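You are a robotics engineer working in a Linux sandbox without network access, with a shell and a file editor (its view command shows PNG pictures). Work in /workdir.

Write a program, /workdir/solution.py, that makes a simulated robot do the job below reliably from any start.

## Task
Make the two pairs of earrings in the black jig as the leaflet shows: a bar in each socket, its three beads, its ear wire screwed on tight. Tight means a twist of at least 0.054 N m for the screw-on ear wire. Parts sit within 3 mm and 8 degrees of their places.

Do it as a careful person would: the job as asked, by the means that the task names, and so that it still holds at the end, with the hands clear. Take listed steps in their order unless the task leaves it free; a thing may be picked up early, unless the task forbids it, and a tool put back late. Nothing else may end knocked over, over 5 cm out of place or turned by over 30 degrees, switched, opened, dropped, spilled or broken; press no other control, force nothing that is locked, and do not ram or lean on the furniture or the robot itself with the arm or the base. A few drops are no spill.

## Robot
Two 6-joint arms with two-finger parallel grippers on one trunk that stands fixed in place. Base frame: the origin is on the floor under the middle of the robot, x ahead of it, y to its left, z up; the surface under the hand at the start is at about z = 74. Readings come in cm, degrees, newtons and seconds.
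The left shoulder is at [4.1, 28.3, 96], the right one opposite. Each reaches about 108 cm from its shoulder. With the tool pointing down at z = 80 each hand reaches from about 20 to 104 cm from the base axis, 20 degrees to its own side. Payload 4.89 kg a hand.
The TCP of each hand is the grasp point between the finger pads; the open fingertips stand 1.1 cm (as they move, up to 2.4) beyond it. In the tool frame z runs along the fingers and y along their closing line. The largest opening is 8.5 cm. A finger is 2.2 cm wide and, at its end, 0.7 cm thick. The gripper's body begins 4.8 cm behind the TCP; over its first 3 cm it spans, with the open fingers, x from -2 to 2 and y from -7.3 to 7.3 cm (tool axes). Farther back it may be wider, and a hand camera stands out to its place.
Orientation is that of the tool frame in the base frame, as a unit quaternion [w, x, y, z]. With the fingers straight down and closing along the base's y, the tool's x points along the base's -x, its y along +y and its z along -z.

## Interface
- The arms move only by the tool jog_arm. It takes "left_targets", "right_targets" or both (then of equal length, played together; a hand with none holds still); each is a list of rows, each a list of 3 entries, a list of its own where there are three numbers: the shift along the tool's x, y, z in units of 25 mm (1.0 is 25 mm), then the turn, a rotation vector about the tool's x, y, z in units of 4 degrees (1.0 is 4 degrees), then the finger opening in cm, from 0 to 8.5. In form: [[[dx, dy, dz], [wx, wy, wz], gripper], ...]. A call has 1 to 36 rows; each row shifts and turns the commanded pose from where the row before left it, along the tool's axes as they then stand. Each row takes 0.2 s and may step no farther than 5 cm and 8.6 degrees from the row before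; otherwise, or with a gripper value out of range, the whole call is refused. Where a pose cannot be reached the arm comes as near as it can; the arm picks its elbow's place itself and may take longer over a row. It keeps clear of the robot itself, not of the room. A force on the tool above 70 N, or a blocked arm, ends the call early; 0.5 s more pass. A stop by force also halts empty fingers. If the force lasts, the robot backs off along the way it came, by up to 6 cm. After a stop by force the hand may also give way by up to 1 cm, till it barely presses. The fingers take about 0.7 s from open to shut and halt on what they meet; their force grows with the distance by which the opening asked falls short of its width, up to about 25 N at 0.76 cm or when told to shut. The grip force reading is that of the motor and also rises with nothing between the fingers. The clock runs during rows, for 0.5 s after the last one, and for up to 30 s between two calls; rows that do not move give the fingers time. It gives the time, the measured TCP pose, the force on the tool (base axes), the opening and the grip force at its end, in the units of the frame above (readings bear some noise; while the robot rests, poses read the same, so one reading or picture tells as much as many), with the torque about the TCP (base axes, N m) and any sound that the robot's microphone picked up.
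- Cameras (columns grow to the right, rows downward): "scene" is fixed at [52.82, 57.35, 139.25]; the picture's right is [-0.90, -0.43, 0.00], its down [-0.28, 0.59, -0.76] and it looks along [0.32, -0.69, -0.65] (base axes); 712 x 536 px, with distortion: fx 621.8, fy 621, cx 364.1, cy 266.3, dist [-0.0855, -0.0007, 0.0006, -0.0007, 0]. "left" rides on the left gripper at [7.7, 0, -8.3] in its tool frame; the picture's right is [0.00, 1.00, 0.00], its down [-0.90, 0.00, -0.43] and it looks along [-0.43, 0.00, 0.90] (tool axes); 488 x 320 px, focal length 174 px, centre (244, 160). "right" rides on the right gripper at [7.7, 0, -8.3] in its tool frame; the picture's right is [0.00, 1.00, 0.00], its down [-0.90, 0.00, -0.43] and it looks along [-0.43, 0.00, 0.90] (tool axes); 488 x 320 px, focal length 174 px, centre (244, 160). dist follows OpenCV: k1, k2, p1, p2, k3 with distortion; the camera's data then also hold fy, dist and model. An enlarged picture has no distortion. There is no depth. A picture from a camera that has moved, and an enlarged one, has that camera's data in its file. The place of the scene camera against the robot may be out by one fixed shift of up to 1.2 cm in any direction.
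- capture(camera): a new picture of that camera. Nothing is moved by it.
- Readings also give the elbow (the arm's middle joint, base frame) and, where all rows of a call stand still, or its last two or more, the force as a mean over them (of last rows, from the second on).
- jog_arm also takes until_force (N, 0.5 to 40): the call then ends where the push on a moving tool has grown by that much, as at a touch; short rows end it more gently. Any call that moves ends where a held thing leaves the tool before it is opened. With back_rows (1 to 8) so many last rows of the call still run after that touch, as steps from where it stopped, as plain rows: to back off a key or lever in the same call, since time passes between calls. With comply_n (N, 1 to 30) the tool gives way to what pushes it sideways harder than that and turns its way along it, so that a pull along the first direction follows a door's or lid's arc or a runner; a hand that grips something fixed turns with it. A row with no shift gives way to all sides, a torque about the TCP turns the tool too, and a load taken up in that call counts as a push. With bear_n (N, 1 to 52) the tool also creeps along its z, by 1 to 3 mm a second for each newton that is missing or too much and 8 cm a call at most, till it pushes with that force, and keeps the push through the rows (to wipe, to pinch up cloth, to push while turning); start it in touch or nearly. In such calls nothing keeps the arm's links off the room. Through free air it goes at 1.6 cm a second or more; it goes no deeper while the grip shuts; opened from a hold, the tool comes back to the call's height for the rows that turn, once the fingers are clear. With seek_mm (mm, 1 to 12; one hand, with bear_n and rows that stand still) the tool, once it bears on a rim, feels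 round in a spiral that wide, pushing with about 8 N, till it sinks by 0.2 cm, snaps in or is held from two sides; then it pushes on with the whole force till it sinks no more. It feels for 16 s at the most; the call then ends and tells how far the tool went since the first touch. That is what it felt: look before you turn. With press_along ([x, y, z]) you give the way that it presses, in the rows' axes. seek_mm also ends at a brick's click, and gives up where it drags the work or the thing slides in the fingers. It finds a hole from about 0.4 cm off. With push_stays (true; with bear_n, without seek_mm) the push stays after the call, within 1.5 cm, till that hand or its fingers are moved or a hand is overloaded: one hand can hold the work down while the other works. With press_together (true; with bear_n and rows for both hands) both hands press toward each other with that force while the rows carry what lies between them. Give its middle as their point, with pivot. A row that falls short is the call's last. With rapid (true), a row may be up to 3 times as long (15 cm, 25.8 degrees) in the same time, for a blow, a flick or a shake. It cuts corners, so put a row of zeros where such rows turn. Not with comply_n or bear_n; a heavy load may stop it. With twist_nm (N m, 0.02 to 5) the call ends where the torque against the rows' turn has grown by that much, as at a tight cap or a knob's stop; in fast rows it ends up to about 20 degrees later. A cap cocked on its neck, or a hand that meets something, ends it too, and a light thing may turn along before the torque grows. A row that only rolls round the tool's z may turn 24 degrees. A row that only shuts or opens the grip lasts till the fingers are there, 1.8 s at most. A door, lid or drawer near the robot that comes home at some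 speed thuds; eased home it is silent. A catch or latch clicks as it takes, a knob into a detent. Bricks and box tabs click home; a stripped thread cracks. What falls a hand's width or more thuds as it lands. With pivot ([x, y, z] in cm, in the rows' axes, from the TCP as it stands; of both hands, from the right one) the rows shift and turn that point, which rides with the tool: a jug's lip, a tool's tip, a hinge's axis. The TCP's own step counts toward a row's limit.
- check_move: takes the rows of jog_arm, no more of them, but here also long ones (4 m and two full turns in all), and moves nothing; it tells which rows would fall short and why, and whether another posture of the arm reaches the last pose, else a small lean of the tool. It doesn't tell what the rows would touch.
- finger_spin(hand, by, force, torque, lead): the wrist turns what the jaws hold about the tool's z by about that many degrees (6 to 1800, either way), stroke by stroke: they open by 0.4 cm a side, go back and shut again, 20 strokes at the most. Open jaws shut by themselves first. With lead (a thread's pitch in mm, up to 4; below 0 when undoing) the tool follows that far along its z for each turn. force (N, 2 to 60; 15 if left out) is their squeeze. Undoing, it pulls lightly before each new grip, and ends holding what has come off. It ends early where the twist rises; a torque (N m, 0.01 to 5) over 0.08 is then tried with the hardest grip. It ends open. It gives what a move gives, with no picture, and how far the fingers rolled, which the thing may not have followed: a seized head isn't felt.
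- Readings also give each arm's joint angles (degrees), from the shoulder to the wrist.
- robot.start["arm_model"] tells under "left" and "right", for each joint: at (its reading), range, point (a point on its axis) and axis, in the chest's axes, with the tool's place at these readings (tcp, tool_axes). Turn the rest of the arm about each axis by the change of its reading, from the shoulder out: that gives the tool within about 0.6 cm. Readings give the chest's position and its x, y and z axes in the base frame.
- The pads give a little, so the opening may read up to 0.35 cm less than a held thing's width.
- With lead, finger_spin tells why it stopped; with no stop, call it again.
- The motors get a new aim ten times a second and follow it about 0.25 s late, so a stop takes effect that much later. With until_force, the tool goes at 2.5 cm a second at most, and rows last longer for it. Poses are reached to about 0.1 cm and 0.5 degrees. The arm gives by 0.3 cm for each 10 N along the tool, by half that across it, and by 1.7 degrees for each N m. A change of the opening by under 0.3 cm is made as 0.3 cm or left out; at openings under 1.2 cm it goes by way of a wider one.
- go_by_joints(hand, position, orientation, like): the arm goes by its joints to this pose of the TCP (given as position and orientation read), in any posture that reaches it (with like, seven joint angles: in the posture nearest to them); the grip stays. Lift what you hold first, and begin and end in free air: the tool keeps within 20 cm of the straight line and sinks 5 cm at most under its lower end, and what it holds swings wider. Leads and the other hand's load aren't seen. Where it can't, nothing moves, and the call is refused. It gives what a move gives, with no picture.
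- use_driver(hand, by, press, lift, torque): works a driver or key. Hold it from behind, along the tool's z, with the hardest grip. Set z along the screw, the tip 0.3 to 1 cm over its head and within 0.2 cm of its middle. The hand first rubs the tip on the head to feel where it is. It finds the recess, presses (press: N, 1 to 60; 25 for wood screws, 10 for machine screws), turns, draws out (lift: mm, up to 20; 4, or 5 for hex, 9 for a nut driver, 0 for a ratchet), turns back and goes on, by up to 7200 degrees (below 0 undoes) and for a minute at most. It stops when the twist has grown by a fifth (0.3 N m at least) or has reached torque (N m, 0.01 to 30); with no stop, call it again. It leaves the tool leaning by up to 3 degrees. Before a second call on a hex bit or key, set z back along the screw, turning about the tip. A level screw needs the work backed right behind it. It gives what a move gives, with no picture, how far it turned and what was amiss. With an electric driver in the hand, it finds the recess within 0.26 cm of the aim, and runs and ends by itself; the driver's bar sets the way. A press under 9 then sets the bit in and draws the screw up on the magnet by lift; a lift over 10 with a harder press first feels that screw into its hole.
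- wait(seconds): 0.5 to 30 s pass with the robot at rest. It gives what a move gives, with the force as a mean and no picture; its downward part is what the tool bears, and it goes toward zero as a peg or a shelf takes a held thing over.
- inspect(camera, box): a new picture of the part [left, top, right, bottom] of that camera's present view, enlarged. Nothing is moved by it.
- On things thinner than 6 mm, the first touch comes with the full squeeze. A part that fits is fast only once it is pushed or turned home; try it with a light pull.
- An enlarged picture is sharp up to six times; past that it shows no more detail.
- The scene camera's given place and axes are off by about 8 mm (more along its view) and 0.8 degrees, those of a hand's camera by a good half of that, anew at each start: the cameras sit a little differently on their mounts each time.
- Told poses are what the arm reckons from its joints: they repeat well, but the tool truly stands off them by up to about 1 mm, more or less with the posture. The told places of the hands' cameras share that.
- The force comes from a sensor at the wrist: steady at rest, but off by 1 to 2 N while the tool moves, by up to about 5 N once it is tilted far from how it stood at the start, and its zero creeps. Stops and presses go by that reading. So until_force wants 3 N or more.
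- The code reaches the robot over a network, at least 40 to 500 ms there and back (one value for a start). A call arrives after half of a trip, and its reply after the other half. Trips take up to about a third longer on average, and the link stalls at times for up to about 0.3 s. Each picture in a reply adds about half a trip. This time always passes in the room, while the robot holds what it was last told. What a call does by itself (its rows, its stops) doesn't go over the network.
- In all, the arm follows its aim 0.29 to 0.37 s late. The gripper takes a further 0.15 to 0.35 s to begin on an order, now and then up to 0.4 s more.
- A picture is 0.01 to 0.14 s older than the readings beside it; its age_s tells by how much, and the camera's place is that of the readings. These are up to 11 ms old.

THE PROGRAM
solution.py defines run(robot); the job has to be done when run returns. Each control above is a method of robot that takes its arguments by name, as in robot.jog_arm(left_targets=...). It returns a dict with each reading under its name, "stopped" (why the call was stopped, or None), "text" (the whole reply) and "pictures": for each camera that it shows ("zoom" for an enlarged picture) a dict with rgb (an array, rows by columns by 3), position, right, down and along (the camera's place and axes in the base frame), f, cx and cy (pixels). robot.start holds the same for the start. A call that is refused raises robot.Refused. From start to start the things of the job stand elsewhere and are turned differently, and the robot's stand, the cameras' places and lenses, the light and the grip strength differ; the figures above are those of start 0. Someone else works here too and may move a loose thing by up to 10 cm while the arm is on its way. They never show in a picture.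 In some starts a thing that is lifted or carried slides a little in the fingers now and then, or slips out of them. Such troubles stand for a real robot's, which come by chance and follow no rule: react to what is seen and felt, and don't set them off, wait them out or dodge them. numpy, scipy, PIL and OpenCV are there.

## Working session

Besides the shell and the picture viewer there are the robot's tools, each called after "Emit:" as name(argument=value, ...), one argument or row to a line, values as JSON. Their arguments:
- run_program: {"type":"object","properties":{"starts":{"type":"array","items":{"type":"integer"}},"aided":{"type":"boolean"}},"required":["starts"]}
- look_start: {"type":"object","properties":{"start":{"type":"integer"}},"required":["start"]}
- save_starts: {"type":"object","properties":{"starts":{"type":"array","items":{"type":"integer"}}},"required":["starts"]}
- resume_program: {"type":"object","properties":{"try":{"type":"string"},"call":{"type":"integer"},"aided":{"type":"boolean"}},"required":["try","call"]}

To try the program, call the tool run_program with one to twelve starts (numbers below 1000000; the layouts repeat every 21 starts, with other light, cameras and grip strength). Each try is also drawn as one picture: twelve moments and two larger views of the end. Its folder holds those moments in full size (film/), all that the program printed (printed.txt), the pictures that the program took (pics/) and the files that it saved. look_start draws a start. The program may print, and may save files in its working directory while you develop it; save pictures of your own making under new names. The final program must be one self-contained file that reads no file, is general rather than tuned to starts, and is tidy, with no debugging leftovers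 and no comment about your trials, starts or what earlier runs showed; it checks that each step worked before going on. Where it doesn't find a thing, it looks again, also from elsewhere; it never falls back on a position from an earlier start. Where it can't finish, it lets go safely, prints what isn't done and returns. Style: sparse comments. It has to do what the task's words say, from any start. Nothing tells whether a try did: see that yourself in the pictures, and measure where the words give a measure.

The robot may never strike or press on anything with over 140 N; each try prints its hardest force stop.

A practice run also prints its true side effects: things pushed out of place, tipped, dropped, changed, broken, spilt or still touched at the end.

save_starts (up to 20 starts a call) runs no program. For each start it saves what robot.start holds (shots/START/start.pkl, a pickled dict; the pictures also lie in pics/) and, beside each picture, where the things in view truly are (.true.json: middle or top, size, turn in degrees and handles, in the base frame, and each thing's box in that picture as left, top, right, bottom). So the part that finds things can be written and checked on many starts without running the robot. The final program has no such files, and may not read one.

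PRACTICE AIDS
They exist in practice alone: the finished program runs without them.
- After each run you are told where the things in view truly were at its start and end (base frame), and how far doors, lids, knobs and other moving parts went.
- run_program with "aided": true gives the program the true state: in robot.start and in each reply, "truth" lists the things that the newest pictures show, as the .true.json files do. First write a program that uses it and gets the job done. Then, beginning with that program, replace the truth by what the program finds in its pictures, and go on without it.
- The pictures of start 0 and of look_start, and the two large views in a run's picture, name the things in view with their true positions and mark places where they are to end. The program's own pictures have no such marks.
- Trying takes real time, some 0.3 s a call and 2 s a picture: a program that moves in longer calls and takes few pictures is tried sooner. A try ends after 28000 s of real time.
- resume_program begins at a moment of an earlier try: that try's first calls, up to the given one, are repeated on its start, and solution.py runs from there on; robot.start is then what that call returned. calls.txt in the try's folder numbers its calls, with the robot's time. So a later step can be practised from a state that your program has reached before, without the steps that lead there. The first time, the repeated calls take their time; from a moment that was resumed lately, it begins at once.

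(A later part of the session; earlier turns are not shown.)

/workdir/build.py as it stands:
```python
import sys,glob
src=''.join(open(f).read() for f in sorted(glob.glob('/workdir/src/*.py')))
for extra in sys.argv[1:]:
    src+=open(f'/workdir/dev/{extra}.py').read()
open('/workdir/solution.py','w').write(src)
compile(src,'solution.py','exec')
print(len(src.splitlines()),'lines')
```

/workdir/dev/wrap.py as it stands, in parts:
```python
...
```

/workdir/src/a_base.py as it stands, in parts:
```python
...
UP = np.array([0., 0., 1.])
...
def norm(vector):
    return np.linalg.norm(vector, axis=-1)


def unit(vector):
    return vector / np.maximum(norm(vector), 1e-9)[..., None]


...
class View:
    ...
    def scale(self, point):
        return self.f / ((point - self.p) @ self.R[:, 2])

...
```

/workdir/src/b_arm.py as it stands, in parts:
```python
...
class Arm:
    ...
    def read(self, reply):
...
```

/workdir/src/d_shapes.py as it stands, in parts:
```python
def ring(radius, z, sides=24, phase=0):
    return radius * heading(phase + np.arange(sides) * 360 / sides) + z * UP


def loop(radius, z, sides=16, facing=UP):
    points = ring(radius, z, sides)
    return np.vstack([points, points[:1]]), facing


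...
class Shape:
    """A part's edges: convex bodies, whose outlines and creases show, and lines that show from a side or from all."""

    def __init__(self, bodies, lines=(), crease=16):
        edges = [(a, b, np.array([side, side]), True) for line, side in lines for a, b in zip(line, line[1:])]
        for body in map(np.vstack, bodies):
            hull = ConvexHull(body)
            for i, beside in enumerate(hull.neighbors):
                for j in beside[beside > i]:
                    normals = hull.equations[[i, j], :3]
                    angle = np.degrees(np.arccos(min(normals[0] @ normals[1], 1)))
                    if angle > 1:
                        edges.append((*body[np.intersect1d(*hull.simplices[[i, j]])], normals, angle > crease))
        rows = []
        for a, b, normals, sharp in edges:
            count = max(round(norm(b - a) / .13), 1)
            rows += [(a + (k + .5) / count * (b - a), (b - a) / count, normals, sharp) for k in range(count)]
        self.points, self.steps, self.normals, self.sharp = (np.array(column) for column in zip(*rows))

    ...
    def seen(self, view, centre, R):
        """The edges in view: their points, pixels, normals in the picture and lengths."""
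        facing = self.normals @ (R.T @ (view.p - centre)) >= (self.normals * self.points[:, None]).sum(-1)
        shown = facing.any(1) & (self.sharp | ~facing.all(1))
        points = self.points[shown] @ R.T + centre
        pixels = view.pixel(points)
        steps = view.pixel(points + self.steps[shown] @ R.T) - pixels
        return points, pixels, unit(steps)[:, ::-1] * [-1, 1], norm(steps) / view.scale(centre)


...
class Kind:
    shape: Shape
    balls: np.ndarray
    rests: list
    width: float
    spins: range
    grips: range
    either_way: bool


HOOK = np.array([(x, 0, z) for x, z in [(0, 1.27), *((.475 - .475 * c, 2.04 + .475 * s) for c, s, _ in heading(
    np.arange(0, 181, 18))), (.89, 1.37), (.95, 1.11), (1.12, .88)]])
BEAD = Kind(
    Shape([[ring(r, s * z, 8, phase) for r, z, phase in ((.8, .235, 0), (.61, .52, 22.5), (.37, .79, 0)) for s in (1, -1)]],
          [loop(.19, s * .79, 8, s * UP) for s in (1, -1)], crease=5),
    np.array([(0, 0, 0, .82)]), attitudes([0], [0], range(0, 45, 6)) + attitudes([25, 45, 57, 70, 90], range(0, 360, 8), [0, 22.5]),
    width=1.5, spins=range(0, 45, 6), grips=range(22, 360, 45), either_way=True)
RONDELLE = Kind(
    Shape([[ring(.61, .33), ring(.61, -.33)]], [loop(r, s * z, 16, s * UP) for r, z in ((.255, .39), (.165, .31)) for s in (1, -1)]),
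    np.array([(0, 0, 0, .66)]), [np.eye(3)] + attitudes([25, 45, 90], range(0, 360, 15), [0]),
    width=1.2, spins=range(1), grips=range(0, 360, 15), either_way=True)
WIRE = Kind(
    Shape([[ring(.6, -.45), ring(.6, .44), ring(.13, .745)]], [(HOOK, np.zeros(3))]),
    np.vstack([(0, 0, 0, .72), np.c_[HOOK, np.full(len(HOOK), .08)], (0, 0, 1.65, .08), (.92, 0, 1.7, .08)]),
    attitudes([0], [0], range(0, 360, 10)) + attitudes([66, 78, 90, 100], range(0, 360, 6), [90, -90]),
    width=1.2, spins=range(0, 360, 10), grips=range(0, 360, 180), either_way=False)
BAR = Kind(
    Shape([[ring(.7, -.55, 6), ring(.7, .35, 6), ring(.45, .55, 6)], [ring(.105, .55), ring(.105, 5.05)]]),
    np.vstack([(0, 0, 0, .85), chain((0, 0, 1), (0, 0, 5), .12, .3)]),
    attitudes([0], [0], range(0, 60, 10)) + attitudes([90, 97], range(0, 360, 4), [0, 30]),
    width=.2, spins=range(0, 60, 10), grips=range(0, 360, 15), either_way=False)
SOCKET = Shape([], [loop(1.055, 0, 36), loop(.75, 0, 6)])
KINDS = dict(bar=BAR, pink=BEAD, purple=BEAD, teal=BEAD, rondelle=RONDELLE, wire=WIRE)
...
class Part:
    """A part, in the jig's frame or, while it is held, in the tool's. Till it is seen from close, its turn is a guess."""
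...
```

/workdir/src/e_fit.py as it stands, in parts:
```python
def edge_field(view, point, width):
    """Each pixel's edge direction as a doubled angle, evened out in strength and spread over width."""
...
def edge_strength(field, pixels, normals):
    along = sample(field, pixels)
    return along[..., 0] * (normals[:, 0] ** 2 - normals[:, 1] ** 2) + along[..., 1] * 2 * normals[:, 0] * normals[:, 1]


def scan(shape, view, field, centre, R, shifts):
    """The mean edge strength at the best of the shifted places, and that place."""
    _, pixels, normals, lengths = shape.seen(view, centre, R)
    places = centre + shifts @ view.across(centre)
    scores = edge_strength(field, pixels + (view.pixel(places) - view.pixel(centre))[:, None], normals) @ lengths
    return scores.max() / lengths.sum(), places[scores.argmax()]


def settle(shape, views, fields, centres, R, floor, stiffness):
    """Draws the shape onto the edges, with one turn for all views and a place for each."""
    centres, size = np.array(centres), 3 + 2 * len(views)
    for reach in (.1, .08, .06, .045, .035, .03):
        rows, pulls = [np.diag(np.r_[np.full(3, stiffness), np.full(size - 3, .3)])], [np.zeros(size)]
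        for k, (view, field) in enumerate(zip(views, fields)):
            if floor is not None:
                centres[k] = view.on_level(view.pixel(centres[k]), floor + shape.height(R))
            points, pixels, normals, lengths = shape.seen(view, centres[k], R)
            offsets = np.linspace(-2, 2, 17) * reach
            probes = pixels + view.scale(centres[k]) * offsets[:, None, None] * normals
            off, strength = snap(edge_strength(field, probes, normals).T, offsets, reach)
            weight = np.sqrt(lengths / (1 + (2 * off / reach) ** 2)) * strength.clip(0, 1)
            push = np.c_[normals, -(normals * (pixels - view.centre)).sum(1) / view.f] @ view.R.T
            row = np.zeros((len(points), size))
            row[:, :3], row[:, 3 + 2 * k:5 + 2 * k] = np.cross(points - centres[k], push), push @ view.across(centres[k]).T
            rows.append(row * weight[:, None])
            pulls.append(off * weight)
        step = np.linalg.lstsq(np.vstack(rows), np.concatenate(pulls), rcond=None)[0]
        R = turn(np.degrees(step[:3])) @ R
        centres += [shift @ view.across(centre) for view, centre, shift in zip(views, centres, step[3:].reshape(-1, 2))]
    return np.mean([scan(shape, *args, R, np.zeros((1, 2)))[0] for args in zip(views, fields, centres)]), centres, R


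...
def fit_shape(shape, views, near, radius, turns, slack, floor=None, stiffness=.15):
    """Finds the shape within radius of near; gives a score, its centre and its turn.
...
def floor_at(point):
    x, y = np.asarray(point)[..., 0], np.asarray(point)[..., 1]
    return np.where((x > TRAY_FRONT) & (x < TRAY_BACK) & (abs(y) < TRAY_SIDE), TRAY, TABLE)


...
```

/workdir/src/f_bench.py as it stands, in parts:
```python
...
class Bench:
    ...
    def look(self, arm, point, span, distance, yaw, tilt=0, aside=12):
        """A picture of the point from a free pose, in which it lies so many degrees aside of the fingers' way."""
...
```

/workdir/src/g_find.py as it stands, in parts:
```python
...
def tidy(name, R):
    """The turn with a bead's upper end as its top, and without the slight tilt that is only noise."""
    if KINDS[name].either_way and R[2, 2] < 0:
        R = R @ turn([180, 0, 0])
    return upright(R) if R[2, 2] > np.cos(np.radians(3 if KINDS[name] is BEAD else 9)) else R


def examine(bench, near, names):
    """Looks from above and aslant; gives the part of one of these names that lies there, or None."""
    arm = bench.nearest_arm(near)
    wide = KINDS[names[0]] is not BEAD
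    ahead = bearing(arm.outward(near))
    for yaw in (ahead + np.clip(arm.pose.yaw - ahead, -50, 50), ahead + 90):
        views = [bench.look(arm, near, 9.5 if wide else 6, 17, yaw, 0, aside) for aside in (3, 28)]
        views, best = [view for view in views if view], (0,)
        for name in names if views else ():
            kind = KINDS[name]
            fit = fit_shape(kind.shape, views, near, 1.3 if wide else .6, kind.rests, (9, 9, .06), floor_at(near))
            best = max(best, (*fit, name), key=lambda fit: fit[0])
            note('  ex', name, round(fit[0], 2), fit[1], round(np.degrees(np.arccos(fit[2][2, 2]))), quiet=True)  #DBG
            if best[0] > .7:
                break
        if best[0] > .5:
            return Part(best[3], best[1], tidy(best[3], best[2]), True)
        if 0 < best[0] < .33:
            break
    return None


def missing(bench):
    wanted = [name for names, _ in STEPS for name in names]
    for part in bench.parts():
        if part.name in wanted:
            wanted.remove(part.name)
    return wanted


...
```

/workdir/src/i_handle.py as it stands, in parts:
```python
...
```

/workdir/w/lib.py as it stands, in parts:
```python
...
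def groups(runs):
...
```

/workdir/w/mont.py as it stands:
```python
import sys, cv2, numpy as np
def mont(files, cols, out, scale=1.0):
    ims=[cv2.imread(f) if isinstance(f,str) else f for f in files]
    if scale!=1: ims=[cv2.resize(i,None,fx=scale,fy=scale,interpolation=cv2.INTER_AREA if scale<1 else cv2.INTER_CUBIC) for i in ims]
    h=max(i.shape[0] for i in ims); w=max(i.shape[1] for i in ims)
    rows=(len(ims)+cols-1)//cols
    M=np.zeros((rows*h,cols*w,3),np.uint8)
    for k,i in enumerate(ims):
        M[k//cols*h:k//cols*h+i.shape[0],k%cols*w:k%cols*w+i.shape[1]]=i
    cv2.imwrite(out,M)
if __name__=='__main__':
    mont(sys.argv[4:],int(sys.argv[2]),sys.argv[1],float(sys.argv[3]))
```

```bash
            known = np.vstack([(0, 0, 99, 0)] + [part.balls() for part in bench.loose])
            beyond = place[0] > TRAY_BACK + 1.5 and abs(place[1]) < 27
            fixed = (abs(place[:2]) < (3.5, 10.2)).all() or min(apart(HOLDERS, place[:2])) < 1.5
            if beyond or fixed or (norm(known[:, :3] - place) - known[:, 3]).min() < .6:
                continue
            if colour:
                part = Part(colour, np.r_[place[:2], floor_at(place) + .8], np.eye(3))
            else:
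                names = [name for name in ('rondelle', 'wire', 'bar') if name in missing(bench)]
                part = examine(bench, place, names) if names else None
            note('spot', place[:2], colour, part and part.name, quiet=True)  #DBG
            if part and all(apart(part.centre, other.centre) > .7 for other in bench.loose):
                bench.loose.append(part)
E
cat > src/h_plan.py <<'E'


def leaning(point, in_tool, yaw, tilt):
    return Pose.holding(point, in_tool, yaw, tilt * heading(yaw))


def standing(held):
    """The tool's tilt that stands the held part upright, and the part as it then counts, top up."""
    axis = held.R[:, 2]
    tilt = np.degrees(np.arctan2(-axis[0], -axis[2]))
    if held.kind.either_way and abs(tilt) > 90:
        return standing(Part(held.name, held.centre, held.R @ turn([180, 0, 0])))
    return tilt, held


def mouth(step):
    """The height of a part's centre where it meets the socket, or the bar's tip."""
    return .55 if step == 0 else BAR_TIP + KINDS[STEPS[step][0][0]].shape.height(np.eye(3))


def crowding(room):
    return 4 * max(.7 - room, 0)


def placing(bench, arm, held, socket, near_yaw=None):
    """The best pose in which the held part sits in its place, as (cost, pose); None if there is none."""
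    step, (tilt, held) = len(bench.stacks[socket]), standing(held)
    if abs(tilt) > 56:
        return None
    seat = np.array([0, SOCKETS[socket], STEPS[step][1]])
    balls = bench.balls(bench.stacks[socket])
    # The bar's hexagon has to match the socket's, and the first bead's flats face along the row for the hand that will hold it.
    phase, period = ((0, 60), (22.5, 45), (0, 15))[min(step, 2)]
    first = phase - bearing(held.out_of(leaning(seat, held.centre, 0, tilt)).R[:, 0])
    best = None
    for yaw in first + np.arange(0, 360, period):
        pose = leaning(seat, held.centre, yaw, tilt)
        if bench.allows(arm, pose) and arm.reaches(pose.moved((mouth(step) + .9 - seat[2]) * UP), LEAST_BEND - 3):
            pose, roll, bend, _ = arm.solve(pose)
            room = gap(pose, held.kind.width + 1.4, balls)
            cost = crowding(room) + abs(roll) / 400 + max(20 - bend, 0) / 15 + (tilt / 45) ** 2 + max(-tilt, 0) / 90
            cost += 0 if near_yaw is None else abs(pose.yaw - near_yaw) / 20
            if room > .2 and (best is None or cost < best[0]):
                best = cost, pose
    return best


@dataclass
class Grasp:
    cost: float
    arm: Arm
    pose: Pose
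    opening: float
    seat: Pose = None


def grasps(bench, part):
    """The ways to take a part with the fingers square to its axis, as (least cost, Grasp), the handiest first."""
    axis, width = part.R[:, 2], part.kind.width
    erect = axis[2] > .96
    yaws = bearing(part.R[:, 0]) + np.array(part.kind.grips) if erect else bearing(axis) + np.array([0, 180])
    point = part.centre + (3 if erect else 1.7) * axis * (part.kind is BAR)
    floor = floor_at(part.centre)
    floor += np.clip(part.centre[2] - part.kind.shape.height(part.R) - floor, -.15, .15)
    ways = []
    for tilt, edge, depth in product((0, 6, 12, 20, 28, 36, 45, 52), (0, .5, .8), (.6, .45, .32, .2, .08)):
        lean = np.radians(tilt)
        low = point[2] - floor - depth * np.cos(lean) - (1.1 - edge) * np.sin(lean)
        if low > .13 and (erect or depth > .15):
            cost = (tilt / 45) ** 2 + tilt / 90 + .9 * edge + .3 / (depth + .1) * (.6 - depth)
            ways += [(cost + .3 * (side > 0 < tilt), side * tilt, (side * edge, 0, FINGERTIP - depth))
                     for side in ((1, -1) if tilt or edge else (1,))]
    balls, own = bench.balls([part]), part.balls()[1:] if part.kind is WIRE else np.zeros((0, 4))
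    balls = balls[apart(balls[:, :3], part.centre) < 26]
    for least, tilt, in_tool in sorted(ways):
        for arm, yaw in product(bench.arms, yaws):
            pose = leaning(point, in_tool, yaw, tilt)
            if not arm.reaches(pose.moved(hover_height(part) * UP), LEAST_BEND - 3) or gap(pose, width, own) < .05:
                continue
            room, opening = max((min(gap(pose, width + slack, balls), slack / 1.8), width + slack) for slack in (1.3, .9, .5))
            if room > .06 and bench.allows(arm, pose):
                pose, roll, bend, _ = arm.solve(pose)
                cost = least + crowding(room) + abs(roll) / 400 + max(20 - bend, 0) / 15 + apart(point, arm.base) / 40 - 1.2
                yield least, Grasp(cost, arm, pose, max(opening, 1.3))


def hover_height(part):
    return 3.6 if part.kind in (BAR, WIRE) and part.R[2, 2] > .9 else 2.6


def plan(bench, part, socket, tried):
    """The best grasp from which the part can go straight to its place, or else any that can lay it elsewhere."""
    direct, any_way, known = None, None, {}
    for least, grasp in grasps(bench, part):
        if direct and least + .3 > direct.cost:
            break
        grasp.cost += 2 * sum(apart(grasp.pose.p, old.p) < 1.5 and abs(wrap(grasp.pose.yaw - old.yaw, 180)) < 20 for old in tried)
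        if any_way is None or grasp.cost < any_way.cost:
            any_way = grasp
        if direct and grasp.cost > direct.cost:
            continue
        held = part.into(grasp.pose)
        key = grasp.arm, round(standing(held)[0]), part.kind is BAR and round(bearing(held.R[:, 0]) % 60)
        if key not in known:
            known[key] = placing(bench, grasp.arm, held, socket)
        if known[key] and (direct is None or grasp.cost + known[key][0] < direct.cost):
            direct = Grasp(grasp.cost + known[key][0], grasp.arm, grasp.pose, grasp.opening, known[key][1])
    return direct or any_way


def laying(bench, arm, held, tilt):
    """A pose that lays the held part on a free patch of the tray, its top toward the robot."""
    balls = bench.balls()
    toward_robot = bearing(bench.arms[0].base + bench.arms[1].base)
    options = []
    for x, y, yaw in product((-7, -9.5, -12), np.arange(-9, 10, 3), range(0, 360, 20)):
        part = held.out_of(leaning((x, y, 0), held.centre, yaw, tilt))
        part.centre[2] = TRAY + part.kind.shape.height(part.R)
        pose = leaning(part.centre, held.centre, yaw, tilt)
        if bench.allows(arm, pose):
            room = min(gap(pose, 3, balls) + 1.5, (apart(balls[:, :3], part.centre) - balls[:, 3]).min(), 4.5)
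            astray = abs(wrap(bearing(part.R[:, 2]) - toward_robot)) / 60 * (part.R[2, 2] < .9)
            options.append((room - astray - abs(arm.solve(pose)[1]) / 200 - abs(y) / 30, pose))
    if not options:
        raise Trouble('there is nowhere to lay the part')
    return max(options, key=lambda option: option[0])[1]
E
cat > src/i_handle.py <<'E'


def near_turns(part):
    """The part's own turn, and those that a slight roll about its axis would give."""
    rolls = range(-20, 21, 10) if part.kind in (WIRE, BAR) else range(-18, 25, 6) if part.kind is BEAD else [0]
    return [part.R @ turn([0, 0, roll]) for roll in rolls]


def recheck(arm, part, slack, turns=None, radius=.4, stiffness=.5):
    """Looks at a part where it should be; gives a score and the part as seen."""
    middle = part.centre + part.R[:, 2] * {BAR: 1.5, WIRE: 1}.get(part.kind, 0)
    view = arm.inspect(middle, 8 if part.kind in (BAR, WIRE) else 5.5)
    score, centre, R = fit_shape(part.kind.shape, [view], part.centre, radius, turns or near_turns(part), slack, None, stiffness)
    note('  re', part.name, round(score, 2), centre - part.centre, round(np.degrees(np.arccos(min(R[:, 2] @ part.R[:, 2], 1)))), part=part, found=(centre, R), quiet=True)  #DBG
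    return score, Part(part.name, centre, R, True)


def holds(arm):
    return arm.opening > .55 * arm.load.kind.width


def pick(bench, part, grasp):
    arm = grasp.arm
    bench.park(bench.other(arm))
    arm.grip = grasp.opening
    bench.travel(arm, grasp.pose.moved(hover_height(part) * UP))
    score, seen = recheck(arm, part, (.12, .12, .05))
    if score < .42 or seen.R[:, 2] @ part.R[:, 2] < .98:
        part.seen = False
        raise Trouble(f'the {part.name} is not where it was')
    part.centre = seen.centre if norm(seen.centre - part.centre) < .6 else part.centre
    goal = grasp.pose.moved(part.centre - grasp.centre)
    arm.go(goal.moved(1.4 * UP), settle=1)
    arm.trim(goal.p + 1.4 * UP)
    if arm.feel((goal.p[2] - arm.p[2]) * UP, step=.25):
        blocked = arm.p[2] > goal.p[2] + .3
        arm.shift((hover_height(part) if blocked else .12) * UP)
        if blocked:
            part.seen = False
            raise Trouble(f'a finger met something on its way to the {part.name}')
    arm.set_grip(0)
    note('grip', part.name, arm.name, arm.opening, arm.p - goal.p, quiet=True)  #DBG
    if not .7 * part.kind.width - .03 < arm.opening < part.kind.width + .22:
        part.seen = False
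        arm.set_grip(grasp.opening)
        arm.shift(hover_height(part) * UP)
        raise Trouble(f'the fingers did not close on the {part.name}')
    bench.loose.remove(part)
    arm.load = part.into(arm.pose)
    arm.load.centre[1] = 0
    arm.go(arm.pose.moved(hover_height(part) * UP))


def let_go(arm):
    """Opens, draws back along the fingers, and gives the part as it was left."""
    part, arm.load = arm.load.out_of(arm.pose), None
    arm.set_grip(part.kind.width + (1.6 if part.kind is WIRE else 1.3))
    back = arm.pose.moved(-1.5 * arm.R[:, 2])
    top = max(part.balls()[:, 2].max(), BAR_TIP if apart(part.centre, np.clip(part.centre, (0, -7, 0), (0, 7, 0))) < 1 else -9)
    arm.go(back, arm.within_reach(back.at_height(max(back.p[2] + .5, top + FINGERTIP + .7))), settle=1)
    return part


def lay_down(bench, arm, tilt):
    pose = laying(bench, arm, arm.load, tilt)
    bench.travel(arm, pose.moved(2.5 * UP))
    arm.shift(-1.5 * UP)
    arm.feel(-1.5 * UP)
    bench.loose.append(let_go(arm))


def sight_target(bench, arm, socket):
    """The point on the socket's axis, level with the rings, as this camera sees it from here."""
    stack, nominal = bench.stacks[socket], np.array([0, SOCKETS[socket], 0])
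    if stack:
        top = Part(stack[-1].name, nominal + STEPS[len(stack) - 1][1] * UP, stack[-1].R)
        score, seen = recheck(arm, top, (.1, .1, .06), stiffness=2)
        return score, nominal + seen.centre - top.centre
    score, centre, _ = fit_shape(SOCKET, [arm.inspect(nominal, 5.5)], nominal, .4, [np.eye(3)], (.1, .1, .06), None, 2)
    note('  socket', round(score, 2), centre - nominal, quiet=True)  #DBG
    return score, centre


def insert(bench, arm, socket, seat):
    """Takes the held part to its place and pushes it home; tells whether it went there."""
    step = len(bench.stacks[socket])
    level = STEPS[step][1]
    bench.travel(arm, seat.moved((mouth(step) + .9 - level) * UP))
    score, seen = recheck(arm, arm.load.out_of(arm.pose), (.1, .1, .1))
    if score < .33:
        return False
    slid = seen.into(arm.pose)
    note('held', round(score, 2), slid.centre - arm.load.centre, round(standing(slid)[0] - standing(arm.load)[0], 1), quiet=True)  #DBG
    if slid.kind is RONDELLE or abs(standing(slid)[0] - standing(arm.load)[0]) < 4 and slid.kind is not BAR:
        slid.R = arm.R.T @ upright(seen.R)
    arm.load = slid
    score, axis = sight_target(bench, arm, socket)
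    found = placing(bench, arm, arm.load, socket, arm.pose.yaw)
    if score < .33 or not found:
        return False
    seat = found[1].moved(axis - [0, SOCKETS[socket], 0])
    above = seat.moved((mouth(step) + .3 - level) * UP)
    way = mouth(step) - level
    ahead, aside = heading(seat.yaw), heading(seat.yaw + 90)
    for a, b in ((0, 0), (1, 0), (-1, 0), (0, 1), (0, -1), (2, 0), (-2, 0), (3, 0), (-3, 0)):
        start = above.moved((.07 if step == 0 else .13) * (a * ahead + b * aside))
        arm.go(start, settle=1)
        arm.trim(start.p)
        touched = arm.feel(-(way + .7) * UP, step=.2 if way > 1 else .1)
        short = arm.p[2] - seat.p[2]
        note('push', (a, b), touched, round(short, 2), arm.p - start.p, arm.force, quiet=(a, b) == (0, 0))  #DBG
        if not holds(arm):
            raise Trouble('the part left the fingers')
        if short < min(way / 2, .4):
            part = let_go(arm)
            bench.stacks[socket].append(Part(part.name, np.array([0, SOCKETS[socket], level]), upright(part.R)))
            return True
        arm.shift((above.p[2] - arm.p[2]) * UP)
    arm.shift(.8 * UP)
    return False


def confirm(bench, arm, socket):
    """Checks that the stack's top part sits in its place."""
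    top = bench.stacks[socket][-1]
    score, seen = recheck(arm, top, (.1, .1, .1), [turn([0, 0, spin]) for spin in top.kind.spins])
    top.R = upright(seen.R)
    return score > .38 and norm(seen.centre - top.centre) < .3 and seen.R[2, 2] > .985


def supply(bench, name, socket):
    """A loose part of that name, seen from close."""
    place = np.array([0, SOCKETS[socket], 0])
    for _ in range(6):
        choice = [part for part in bench.loose if part.name == name]
        if not choice:
            survey(bench, place, thorough=True)
            choice = [part for part in bench.loose if part.name == name]
        if not choice:
            break
        part = min(choice, key=lambda part: norm(part.centre - place - (0, 3 * place[1], 0)))
        if part.seen:
            return part
        found = examine(bench, part.centre, [name])
        bench.loose.remove(part)
        if found and all(apart(found.centre, other.centre) > .7 for other in bench.loose):
            bench.loose.append(found)
            return found
        survey(bench, part.centre)
    raise LookupError(f'no {name} is to be found')


def add_part(bench, socket):
    name, tried = STEPS[len(bench.stacks[socket])][0][socket], []
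    for _ in range(8):
        part = supply(bench, name, socket)
        grasp = plan(bench, part, socket, tried)
        if grasp is None:
            raise LookupError(f'the {name} cannot be grasped')
        arm, tilt = grasp.arm, grasp.pose.lean @ heading(grasp.pose.yaw)
        note('plan', name, socket, arm.name, part.centre, f'tilt {tilt:.0f}', part.into(grasp.pose).centre, grasp.opening, f'{grasp.cost:.1f}', grasp.seat and round(grasp.seat.yaw), quiet=bool(grasp.seat))  #DBG
        try:
            pick(bench, part, grasp)
            if grasp.seat and insert(bench, arm, socket, grasp.seat):
                if confirm(bench, arm, socket):
                    return
                bench.stacks[socket].pop()
                raise Trouble(f'the {name} did not stay in its place')
            lay_down(bench, arm, tilt)
        except Trouble as trouble:
            note('TROUBLE', name, socket, trouble, arm.reply['stopped'], arm.opening)  #DBG
            tried.append(grasp.pose)
            if arm.load and holds(arm):
                lay_down(bench, arm, tilt)
            arm.load = None
            survey(bench, arm.p)
    raise LookupError(f'the {name} would not go into its place')
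E
sed -i 's/    opening: float\n    seat/X/' src/h_plan.py
python3 - <<'E'
s=open('/workdir/src/i_handle.py').read()
s=s.replace('''    part.centre = seen.centre if norm(seen.centre - part.centre) < .6 else part.centre
    goal = grasp.pose.moved(part.centre - grasp.centre)
''','''    goal, part.centre = grasp.pose.moved(seen.centre - part.centre), seen.centre
''')
open('/workdir/src/i_handle.py','w').write(s)
E
cat > src/j_screw.py <<'E'


def bracing(socket):
    return leaning((0, SOCKETS[socket], STEPS[1][1]), (.2, 0, 1.8), 0, 57)


def turning(socket, yaw, lean=(0, 0, 0)):
    return Pose.holding((0, SOCKETS[socket], STEPS[4][1]), (0, 0, FINGERTIP - .5), yaw, lean)


def roles(bench, socket):
    """The arm that turns the ear wire, the lean that it needs to reach it, and the arm that holds the bar."""
    options = []
    for arm, lean in product(bench.arms, np.arange(0, 6, .5)):
        pose = turning(socket, bearing(-arm.base), lean * arm.outward(np.array([0, SOCKETS[socket], 0])))
        if arm.reaches(pose, LEAST_BEND) and bench.allows(bench.other(arm), bracing(socket)):
            options.append((lean - min(arm.solve(pose)[2], 40) / 100 + (arm.base[0] < bench.other(arm).base[0] - 30), arm, pose.lean))
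    if not options:
        raise LookupError('the arms do not reach the earring')
    _, arm, lean = min(options, key=lambda option: option[0])
    return arm, lean, bench.other(arm)


def brace(bench, arm, socket):
    """Takes the first bead by its flats: it is fast on the bar, which the socket alone would not hold."""
    pose, bead = bracing(socket), bench.stacks[socket][1]
    arm.grip = 3
    bench.travel(arm, pose.moved([-3.5, 0, 1]))
    score, seen = recheck(arm, bead, (.1, .1, .1), stiffness=2)
    if score < .33:
        raise Trouble('the first bead is not in its place')
    pose = arm.solve(pose.moved(seen.centre - bead.centre))[0]
    arm.go(pose.moved([-1.5, 0, 0]), pose, settle=1)
    arm.trim(pose.p)
    arm.set_grip(0)
    note('brace', arm.name, arm.opening, arm.force, quiet=True)  #DBG
    if not 1.3 < arm.opening < 1.7:
        raise Trouble('the fingers did not close on the first bead')


def roll(arm, angle, rate):
    count = int(np.ceil(abs(angle) / rate))
    return [((0, 0, 0), (0, 0, angle / count), arm.grip)] * count


def screw(arm):
    """Turns the ear wire in half turns, which keep its hook between the pads; gives the twist that it ends with."""
    def run(rows):
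        if not arm.jog(rows):
            raise Trouble('the hand was stopped while screwing')

    idle, twist = [], 0
    for _ in range(26):
        idle.append(arm.twist)
        arm.grip, turned = 0, 0
        rows = arm.still()
        while turned < 180:
            angle, rate = (180, 20) if twist < .02 else (60, 10) if twist < .055 else (30, 6)
            angle = min(angle, 180 - turned)
            run(rows + roll(arm, angle, rate) + arm.still(2))
            rows, turned = [], turned + angle
            twist = np.mean(idle) - arm.twist
            note('  twist', len(idle), turned, round(twist, 3), arm.opening, arm.force, quiet=True)  #DBG
            if not 1 < arm.opening < 1.35:
                raise Trouble('the fingers are not on the cap')
            if twist > TIGHT:
                run(arm.still(2))
                twist = (twist + np.mean(idle) - arm.twist) / 2
                if twist > TIGHT:
                    note('tight', len(idle), turned, round(twist, 3), 'yaw', round(arm.pose.yaw))  #DBG
                    return twist
        arm.grip = 2.7
        run(arm.still() + roll(arm, -180, 23) + arm.still())
    raise Trouble('the ear wire does not get tight')


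def tighten(bench, socket):
    arm, lean, helper = roles(bench, socket)
    wire = bench.stacks[socket][-1]
    if norm(arm.p - arm.home.p) > 1 and arm.p[2] < 11:
        bench.park(arm)
    try:
        brace(bench, helper, socket)
        arm.grip = 2.7

        def start_pose():
            poses = [arm.solve(turning(socket, bearing(wire.R[:, 0]) + half, lean)) for half in (0, 180)]
            return max(poses, key=lambda found: found[1] - 360 * (found[1] > 178))[0]

        bench.travel(arm, arm.within_reach(start_pose().moved(5 * UP)))
        score, seen = recheck(arm, wire, (.1, .1, .06), [turn([0, 0, spin]) for spin in WIRE.spins], stiffness=1)
        if score < .36:
            raise Trouble('the ear wire is not on its bar')
        wire.R = upright(seen.R)
        pose = start_pose().moved((seen.centre - wire.centre) * [1, 1, 0])
        arm.go(arm.within_reach(pose.moved(3.4 * UP)), pose.moved(1.2 * UP), settle=1)
        arm.trim(pose.p + 1.2 * UP)
        if arm.feel(-1.2 * UP, step=.3):
            raise Trouble('a finger met the ear wire')
        hook = bearing(wire.R[:, 0]) - arm.pose.yaw
        try:
            screw(arm)
        finally:
            wire.R = turn([0, 0, arm.pose.yaw + hook])
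    finally:
        if arm.p[2] < 9:
            arm.set_grip(2.7)
            arm.go(arm.within_reach(arm.pose.moved(6 * UP)))
        if apart(helper.p, wire.centre) < 3:
            helper.set_grip(3)
            helper.go(helper.pose.moved([-3.5, 0, 1]))
E
sed -i 's/^BAR_TIP = 5.12/BAR_TIP = 5.12\nTIGHT = .08  # N m, with a margin over the .054 that is asked/' src/a_base.py
cat > src/k_run.py <<'E'


def run(robot):
    bench, tight = None, []
    try:
        jig = find_jig(robot)
        bench = Bench([Arm(robot, name, jig) for name in ('left', 'right')])
        for arm in bench.arms:
            arm.grip = 3
        for arm in bench.arms:
            calibrate(bench, arm)
        survey(bench)
        note('survey', 'missing', missing(bench), 't', bench.arms[0].reply['time_s'])  #DBG
        for step, socket in product(range(len(STEPS)), range(len(SOCKETS))):
            add_part(bench, socket)
        note('built', max(a.reply['time_s'] for a in bench.arms))  #DBG
        for socket in range(len(SOCKETS)):
            tighten(bench, socket)
            tight.append(socket)
    except (Trouble, LookupError, robot.Refused) as trouble:
        note(_tb.format_exc()[-700:])  #DBG
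        print('Not done:', trouble)
    if bench:
        for arm in sorted(bench.arms, key=lambda arm: -arm.p[2]):
            bench.park(arm)
E
python3 - <<'E'
s=open('/workdir/dev/wrap.py').read()
s=s.replace("_run = run\n",'''_NOTES = []
def note(*a, quiet=False, **k):
    text = ' '.join(str(x) for x in a)
    n = sum(l[0] != 'tag' for l in REC.log) - 1 if hasattr(REC, 'add') else REC.i - 1
    REC.tag(*a, **k)
    _NOTES.append(f'{n} {text}')
    if not quiet or not hasattr(REC, 'add'): print(n, text)
_run = run
''').replace("        _pk.dump(","        open('notes.txt', 'w').write('\\n'.join(_NOTES) + '\\n')\n        _pk.dump(")
open('/workdir/dev/wrap.py','w').write(s)
s=open('/workdir/w/lib.py').read()
s=s.replace("if r[0]=='arm':","if r[0] in('arm','cal'):").replace("np.set_printoptions","def note(*a,**k): pass\nnp.set_printoptions",1)
open('/workdir/w/lib.py','w').write(s)
E
python3 build.py wrap
cat > /tmp/t.py <<'E'
import sys; sys.path.insert(0,'/workdir/w')
from lib import *
G=groups([(25,11),(25,12),(25,13)])
for g in G:
    if g['spot'][2] not in('silver','bar'): continue
    p=g['spot'][0]; t0=time.time()
    r=[fit_shape(KINDS[n].shape,g['views'][:2],p,1.3,KINDS[n].rests,(9,9,.06),floor_at(p)) for n in('rondelle','wire','bar')]
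    b=max(r,key=lambda f:f[0])
    print(g['run'][1],(g['thing'] or {}).get('name','?')[-6:],np.array([f[0] for f in r]),f"dz {b[1][2]-floor_at(p):.2f} {time.time()-t0:.1f}",end=' | ')
E
python3 /tmp/t.py
```

```text
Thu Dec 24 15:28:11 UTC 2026
[[-170.0, 170.0], [-95.0, 112.0], [0.0, 0.0], [2.0, 164.0], [-66.0, 273.0], [-170.0, 170.0], [-175.0, 175.0]]
1275 linesTraceback (most recent call last):
  File "/tmp/t.py", line 3, in <module>
    G=groups([(25,11),(25,12),(25,13)])
  File "/workdir/w/lib.py", line 30, in groups
    for t,k,v in tagged(n):
                 ~~~~~~^^^
  File "/workdir/w/lib.py", line 17, in tagged
    if r[0] in('arm','cal'): cal[r[1]]=(Frame(kw['origin'],kw['yaw']),kw['fix'])
                                              ~~^^^^^^^^^^
KeyError: 'origin'
```

```bash
cd /workdir; sed -i "s/if r\[0\] in('arm','cal'):/if 'origin' in kw:/" w/lib.py; python3 /tmp/t.py; echo; wc -l src/*
```

```text
11 ? [0.61 0.54 0.32] dz 0.90 2.4 | 11 ? [0.56 0.48 0.39] dz 0.77 2.4 | 11 ng bar [0.45 0.55 0.85] dz 0.53 2.2 | 11 ndelle [0.95 0.67 0.29] dz 0.40 2.3 | 11 ? [0.51 0.74 0.39] dz 0.56 2.3 | 11 ndelle [0.91 0.63 0.39] dz 0.39 2.7 | 11 ndelle [0.94 0.67 0.26] dz 0.39 2.2 | 11 ? [0.6  0.75 0.33] dz 0.45 2.1 | 11 ndelle [0.95 0.69 0.28] dz 0.40 2.1 | 11 ng bar [0.47 0.49 0.86] dz 0.56 2.1 | 11 ? [0.58 0.74 0.32] dz 0.46 2.1 | 11 ndelle [0.96 0.67 0.29] dz 0.42 2.2 | 11 ? [0.52 0.76 0.31] dz 0.58 2.1 | 11 ? [0.74 0.5  0.5 ] dz 0.62 2.1 | 12 ? [0.56 0.69 0.5 ] dz 0.56 2.0 | 12 ? [0.48 0.67 0.45] dz 0.59 2.1 | 12 ndelle [0.85 0.62 0.26] dz 0.41 2.1 | 12 ng bar [0.48 0.53 0.98] dz 0.53 2.1 | 12 ndelle [0.86 0.61 0.26] dz 0.38 2.1 | 12 ndelle [0.87 0.59 0.27] dz 0.41 2.1 | 12 ndelle [0.78 0.57 0.29] dz 0.37 2.1 | 12 ? [0.57 0.71 0.33] dz 0.61 2.1 | 12 ng bar [0.38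 0.54 0.79] dz 0.57 2.2 | 12 ? [0.43 0.69 0.26] dz 0.62 2.1 | 13 ng bar [0.48 0.57 0.86] dz 0.50 2.1 | 13 ? [0.55 0.71 0.45] dz 0.70 2.1 | 13 ? [0.41 0.75 0.34] dz 0.67 2.2 | 13 ? [0.64 0.7  0.28] dz 0.55 2.2 | 13 ? [0.58 0.8  0.48] dz 0.58 2.2 | 13 ? [0.6  0.54 0.31] dz 0.72 2.3 | 13 ndelle [0.91 0.62 0.29] dz 0.42 2.5 | 13 ndelle [1.06 0.79 0.39] dz 0.38 2.5 | 13 ndelle [0.93 0.64 0.3 ] dz 0.37 2.4 | 13 ndelle [0.94 0.63 0.28] dz 0.34 2.2 | 13 ndelle [0.91 0.63 0.29] dz 0.37 2.2 | 13 ng bar [0.55 0.53 0.85] dz 0.53 2.3 | 13 ? [0.46 0.52 0.87] dz 0.52 2.3 | 
  159 src/a_base.py
  142 src/b_arm.py
   84 src/c_jig.py
  110 src/d_shapes.py
  100 src/e_fit.py
   90 src/f_bench.py
  111 src/g_find.py
  126 src/h_plan.py
  176 src/i_handle.py
  111 src/j_screw.py
   25 src/k_run.py
 1234 total
```

```bash
cd /workdir; cat > /tmp/t.py <<'E'
import sys; sys.path.insert(0,'/workdir/w')
from lib import *
import lib
G=groups([(25,11),(25,12),(25,13)])
def sc(shape,V,c,R):
    F=[edge_field(v,c,.015) for v in V]
    s,C,R=settle(shape,V,F,[c]*len(V),R,None,.15)
    o=[]
    for lo,hi in((-9,9),(-1,.6),(-1,.35)):
        t=[]
        for v,f,cc in zip(V,F,C):
            _,u,n,l=shape.seen(v,cc,R); t.append(np.clip(edge_strength(f,u,n),lo,hi)@l/l.sum()/min(hi,1))
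        o.append(np.mean(t))
    return o
rows={}
for i,g in enumerate(G):
    p=g['spot'][0];V=g['views'][:2]
    true=(g['thing'] or {}).get('name','wire' if g['spot'][1]>.4 else 'none')
    true='bead' if 'bicone' in true else 'rondelle' if 'rond' in true else 'bar' if 'bar' in true else true
    if true=='none' and p[0]<7: true='bar'
    for n,rests in (('rondelle',[np.eye(3)]),('rondelle',RONDELLE.rests[1:]),('wire',WIRE.rests),('bar',BAR.rests),('pink',BEAD.rests)):
        if (n=='pink')!=(true=='bead') and i%3: continue
        s,c,R=fit_shape(KINDS[n].shape,V,p,1.3 if n!='pink' else .6,rests,(9,9,.06),floor_at(p))
        rows.setdefault((n,len(rests),true==n or (n,true)==('pink','bead')),[]).append(sc(KINDS[n].shape,V,c,R))
for k,v in sorted(rows.items()):
    v=np.sort(np.array(v),0); print(k,len(v),(v[:4] if k[2] else v[::-1][:4]).T.round(2).tolist())
E
python3 /tmp/t.py
```

```text
('bar', 366, False) 33 [[0.5, 0.49, 0.48, 0.46], [0.55, 0.48, 0.44, 0.42], [0.6, 0.53, 0.45, 0.43]]
('bar', 366, True) 7 [[0.8, 0.85, 0.85, 0.86], [0.73, 0.75, 0.75, 0.76], [0.74, 0.74, 0.75, 0.76]]
('pink', 458, False) 14 [[0.37, 0.37, 0.34, 0.3], [0.41, 0.4, 0.39, 0.38], [0.43, 0.41, 0.41, 0.41]]
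('pink', 458, True) 12 [[0.68, 0.68, 0.68, 0.69], [0.68, 0.69, 0.69, 0.7], [0.69, 0.69, 0.71, 0.72]]
('rondelle', 1, False) 26 [[0.6, 0.58, 0.48, 0.46], [0.57, 0.57, 0.49, 0.48], [0.55, 0.54, 0.51, 0.48]]
('rondelle', 1, True) 14 [[0.85, 0.86, 0.86, 0.89], [0.88, 0.89, 0.9, 0.91], [0.92, 0.93, 0.94, 0.94]]
('rondelle', 72, False) 26 [[0.74, 0.61, 0.6, 0.6], [0.71, 0.65, 0.61, 0.61], [0.76, 0.67, 0.67, 0.66]]
('rondelle', 72, True) 14 [[0.65, 0.74, 0.82, 0.87], [0.74, 0.8, 0.88, 0.88], [0.81, 0.88, 0.92, 0.93]]
('wire', 516, False) 25 [[0.76, 0.66, 0.65, 0.65], [0.7, 0.67, 0.67, 0.67], [0.69, 0.67, 0.67, 0.66]]
('wire', 516, True) 15 [[0.54, 0.59, 0.67, 0.67], [0.57, 0.69, 0.7, 0.71], [0.58, 0.69, 0.71, 0.71]]
```

```bash
cd /workdir; python3 - <<'E'
s=open('src/d_shapes.py').read()
s=s.replace('''def loop(radius, z, sides=16, facing=UP):
    points = ring(radius, z, sides)
    return np.vstack([points, points[:1]]), facing
''','''def loop(radius, z, sides=16, facing=UP):
    points = ring(radius, z, sides)
    return np.vstack([points, points[:1]]), facing, 0
''')
s=s.replace('''    """A part's edges: convex bodies, whose outlines and creases show, and lines that show from a side or from all."""''',
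'''    """A part's edges: the outlines and creases of convex bodies, and lines (points, side they show from, offset)."""''')
s=s.replace("edges = [(a, b, np.array([side, side]), True) for line, side in lines for a, b in zip(line, line[1:])]","edges = [(a, b, np.array([side, side]), True, offset) for line, side, offset in lines for a, b in zip(line, line[1:])]")
s=s.replace("normals, angle > crease))","normals, angle > crease, 0))")
s=s.replace("for a, b, normals, sharp in edges:","for a, b, *rest in edges:").replace("(b - a) / count, normals, sharp) for k","(b - a) / count, *rest) for k")
s=s.replace("self.points, self.steps, self.normals, self.sharp = (np.array(column) for column in zip(*rows))","self.points, self.steps, self.normals, self.sharp, self.offsets = map(np.array, zip(*rows))")
s=s.replace('''        return points, pixels, unit(steps)[:, ::-1] * [-1, 1], norm(steps) / view.scale(centre)
''','''        normals, scale = unit(steps)[:, ::-1] * [-1, 1], view.scale(centre)
        return points, pixels + scale * self.offsets[shown, None] * normals, normals, norm(steps) / scale
''')
s=s.replace("[(HOOK, np.zeros(3))]","[(HOOK, np.zeros(3), side * HOOKR) for side in (1, -1)]").replace("HOOK = np","import os; HOOKR=float(os.environ.get('HR',.04))\nHOOK = np")
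open('src/d_shapes.py','w').write(s)
s=open('src/e_fit.py').read()
s=s.replace('''    return np.mean([scan(shape, *args, R, np.zeros((1, 2)))[0] for args in zip(views, fields, centres)]), centres, R
''','''    shares = []
    for view, field, centre in zip(views, fields, centres):
        _, pixels, normals, lengths = shape.seen(view, centre, R)
        shares.append(np.minimum(edge_strength(field, pixels, normals) / .4, 1).clip(-1) @ lengths / lengths.sum())
    return np.mean(shares), centres, R
''')
open('src/e_fit.py','w').write(s)
E
cat > /tmp/t.py <<'E'
import sys; sys.path.insert(0,'/workdir/w')
from lib import *
G=groups([(25,11),(25,12),(25,13)])
T=[];F=[]
for i,g in enumerate(G):
    p=g['spot'][0];V=g['views'][:2]
    if g['spot'][2] not in('silver','bar') or (g['thing'] and i%2): continue
    s,c,R=fit_shape(WIRE.shape,V,p,1.3,WIRE.rests,(9,9,.06),floor_at(p))
    (T if not g['thing'] and g['spot'][1]>.4 else F).append(s)
print(np.sort(T),np.sort(F))
E
for h in 0.025 0.035 0.045; do HR=$h python3 /tmp/t.py; done
```

```text
[0.6  0.7  0.71 0.72 0.75 0.75 0.78 0.79 0.8  0.81 0.81 0.84 0.84 0.87 0.91] [0.49 0.5  0.52 0.53 0.54 0.55 0.58 0.58 0.59 0.6  0.63 0.65]
[0.59 0.7  0.72 0.73 0.74 0.74 0.75 0.79 0.79 0.8  0.81 0.83 0.83 0.88 0.89] [0.48 0.5  0.5  0.51 0.53 0.54 0.55 0.56 0.57 0.61 0.62 0.63]
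[0.58 0.67 0.67 0.72 0.74 0.75 0.75 0.77 0.79 0.79 0.8  0.81 0.83 0.86 0.89] [0.46 0.5  0.51 0.51 0.54 0.55 0.57 0.57 0.57 0.61 0.62 0.63]
```

```bash
cd /workdir; python3 - <<'E'
s=open('src/d_shapes.py').read()
s=s.replace("import os; HOOKR=float(os.environ.get('HR',.04))\n","").replace("side * HOOKR","side * .03")
s=s.replace("    either_way: bool\n","    either_way: bool\n    sure: float\n")
s=s.replace("grips=range(22, 360, 45), either_way=True)","grips=range(22, 360, 45), either_way=True, sure=.55)")
s=s.replace("grips=range(0, 360, 15), either_way=True)","grips=range(0, 360, 15), either_way=True, sure=.8)")
s=s.replace("grips=range(0, 360, 180), either_way=False)","grips=range(0, 360, 180), either_way=False, sure=.63)")
s=s.replace("grips=range(0, 360, 15), either_way=False)","grips=range(0, 360, 15), either_way=False, sure=.64)")
open('src/d_shapes.py','w').write(s)
s=open('src/g_find.py').read()
old=s[s.index("        views = [bench.look(arm, near, 9.5"):s.index("def missing")]
s=s.replace(old,'''        views = [bench.look(arm, near, 11 if wide else 6, 17, yaw, 0, aside) for aside in (3, 28)]
        views, doubt = [view for view in views if view], 0
        for name in names if views else ():
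            kind = KINDS[name]
            score, centre, R = fit_shape(kind.shape, views, near, 1.4 if wide else .6, kind.rests, (9, 9, .06), floor_at(near))
            note('  ex', name, round(score, 2), centre, round(np.degrees(np.arccos(R[2, 2]))), quiet=True)  #DBG
            if score > kind.sure:
                return Part(name, centre, tidy(name, R), True)
            doubt = max(doubt, score / kind.sure)
        if 0 < doubt < .75:
            break
    return None


''')
s=s.replace("names = [name for name in ('rondelle', 'wire', 'bar') if name in missing(bench)]\n                part = examine(bench, place, names) if names else None","silver = ('rondelle', 'bar', 'wire')\n                part = examine(bench, place, silver) if set(silver) & set(missing(bench)) else None")
open('src/g_find.py','w').write(s)
E
python3 build.py wrap
```

```text
1279 lines
```

Emit:
run_program(
  starts=[4],
  aided=true,
)

```text
start 4: the program crashed; ended at 717 s after 518 calls; force stops 0; side effects: none; picture: runs/026_start4/film.png
truly, at the start (base frame, cm): earring bar middle [89.7, 18.3, 77.6], turned -90.0 degrees; chunky pink bicone middle [65.3, -8.7, 74.8], turned -74.0 degrees; silver rondelle middle [81.0, 23.7, 75.2], turned 5.0 degrees; chunky pink bicone middle [72.2, 33.1, 74.8], turned -78.0 degrees; earring bar middle [89.7, 22.9, 77.6], turned -90.0 degrees; chunky pink bicone middle [69.2, 16.6, 75.6], turned 45.0 degrees; silver rondelle middle [70.6, 10.6, 75.2], turned -38.0 degrees; chunky pink bicone middle [71.1, 2.5, 75.6], turned 180.0 degrees; earring bar middle [89.7, -8.7, 77.6], turned -90.0 degrees; chunky purple bicone middle [74.0, -10.0, 75.6], turned 77.0 degrees; silver rondelle middle [76.9, -6.1, 75.2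], turned 76.0 degrees; chunky teal bicone middle [65.4, -17.8, 74.8], turned -166.0 degrees; earring bar middle [89.7, -13.3, 77.6], turned -90.0 degrees; chunky purple bicone middle [82.3, -18.8, 75.6], turned -117.0 degrees; silver rondelle middle [70.4, -6.2, 75.2], turned 102.0 degrees; chunky teal bicone middle [85.5, -20.2, 75.6], turned -78.0 degrees
truly, at the end (base frame, cm): earring bar middle [84.2, 7.0, 78.8], turned -90.0 degrees; chunky pink bicone middle [65.3, -8.7, 74.8], turned -74.0 degrees; silver rondelle middle [84.1, 11.4, 79.1], turned -26.0 degrees; chunky pink bicone middle [84.2, 11.4, 77.9], turned 112.0 degrees; earring bar middle [84.2, 11.4, 78.8], turned -90.0 degrees; chunky pink bicone middle [84.1, 7.0, 77.9], turned 23.0 degrees; silver rondelle middle [84.2, 6.9, 79.1], turned 23.0 degrees; chunky pink bicone middle [71.1, 2.5, 75.6], turned 180.0 degrees; earring bar middle [84.2, 2.6, 78.8], turned -90.0 degrees; chunky purple bicone middle [84.2, 2.6, 77.9], turned 67.0 degrees; silver rondelle middle [82.6, -0.1, 76.6], turned 33.0 degrees; chunky teal bicone middle [65.4, -17.8, 74.8], turned -166.0 degrees; earring bar middle [84.2, -1.8, 78.8], turned -90.0 degrees; chunky purple bicone middle [84.2, -1.8, 77.9], turned -68.0 degrees; silver rondelle middle [84.1, 2.6, 79.1], turned 101.0 degrees; chunky teal bicone middle [85.5, -20.2, 75.6], turned -78.0 degrees
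17 cal left [84.11  4.86 76.45] -0.09 [ 0.5  -0.22  0.66  0.08  0.14  0.92] 0.98
34 cal right [84.23  4.74 76.51] -0.05 [ 0.17 -0.04 -0.19 -0.04 -0.18  0.28] 0.99
95 survey missing [] t 110.0
309 push (1, 0) True 1.75 [-0.01  0.05 -1.44] [ 0.3 -0.4  1. ]
312 push (-1, 0) True 2.35 [-0.02  0.08 -0.84] [-0.   0.1  0.9]
315 push (0, 1) True 2.23 [ 0.03 -0.01 -0.96] [-0.2  0.4 -0.3]
318 push (0, -1) True 2.06 [ 0.01 -0.   -1.13] [-0.1  0.3  0.4]
321 push (2, 0) True 1.73 [-0.03 -0.01 -1.46] [0.3 0.1 0.8]
324 push (-2, 0) False -0.43 [ 0.05  0.01 -3.62] [ 0.1  0.4 -0.2]
327 TROUBLE rondelle 2 the rondelle did not stay in its place None 2.45
517 Traceback (most recent call last):
  File "solution.py", line 1228, in run
    add_part(bench, socket)
    ~~~~~~~~^^^^^^^^^^^^^^^
  File "solution.py", line 1081, in add_part
    part = supply(bench, name, socket)
  File "solution.py", line 1075, in supply
    raise LookupError(f'no {name} is to be found')
LookupError: no rondelle is to be found

Not done: no rondelle is to be found
Traceback (most recent call last):
  File "solution.py", line 1278, in run
    _pk.dump(REC.log, open('log.pkl', 'wb'))
    ~~~~~~~~^^^^^^^^^^^^^^^^^^^^^^^^^^^^^^^^
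_pickle.PicklingError: Can't pickle <class '<run_path>.Part'>: import of module '<run_path>' failed
```

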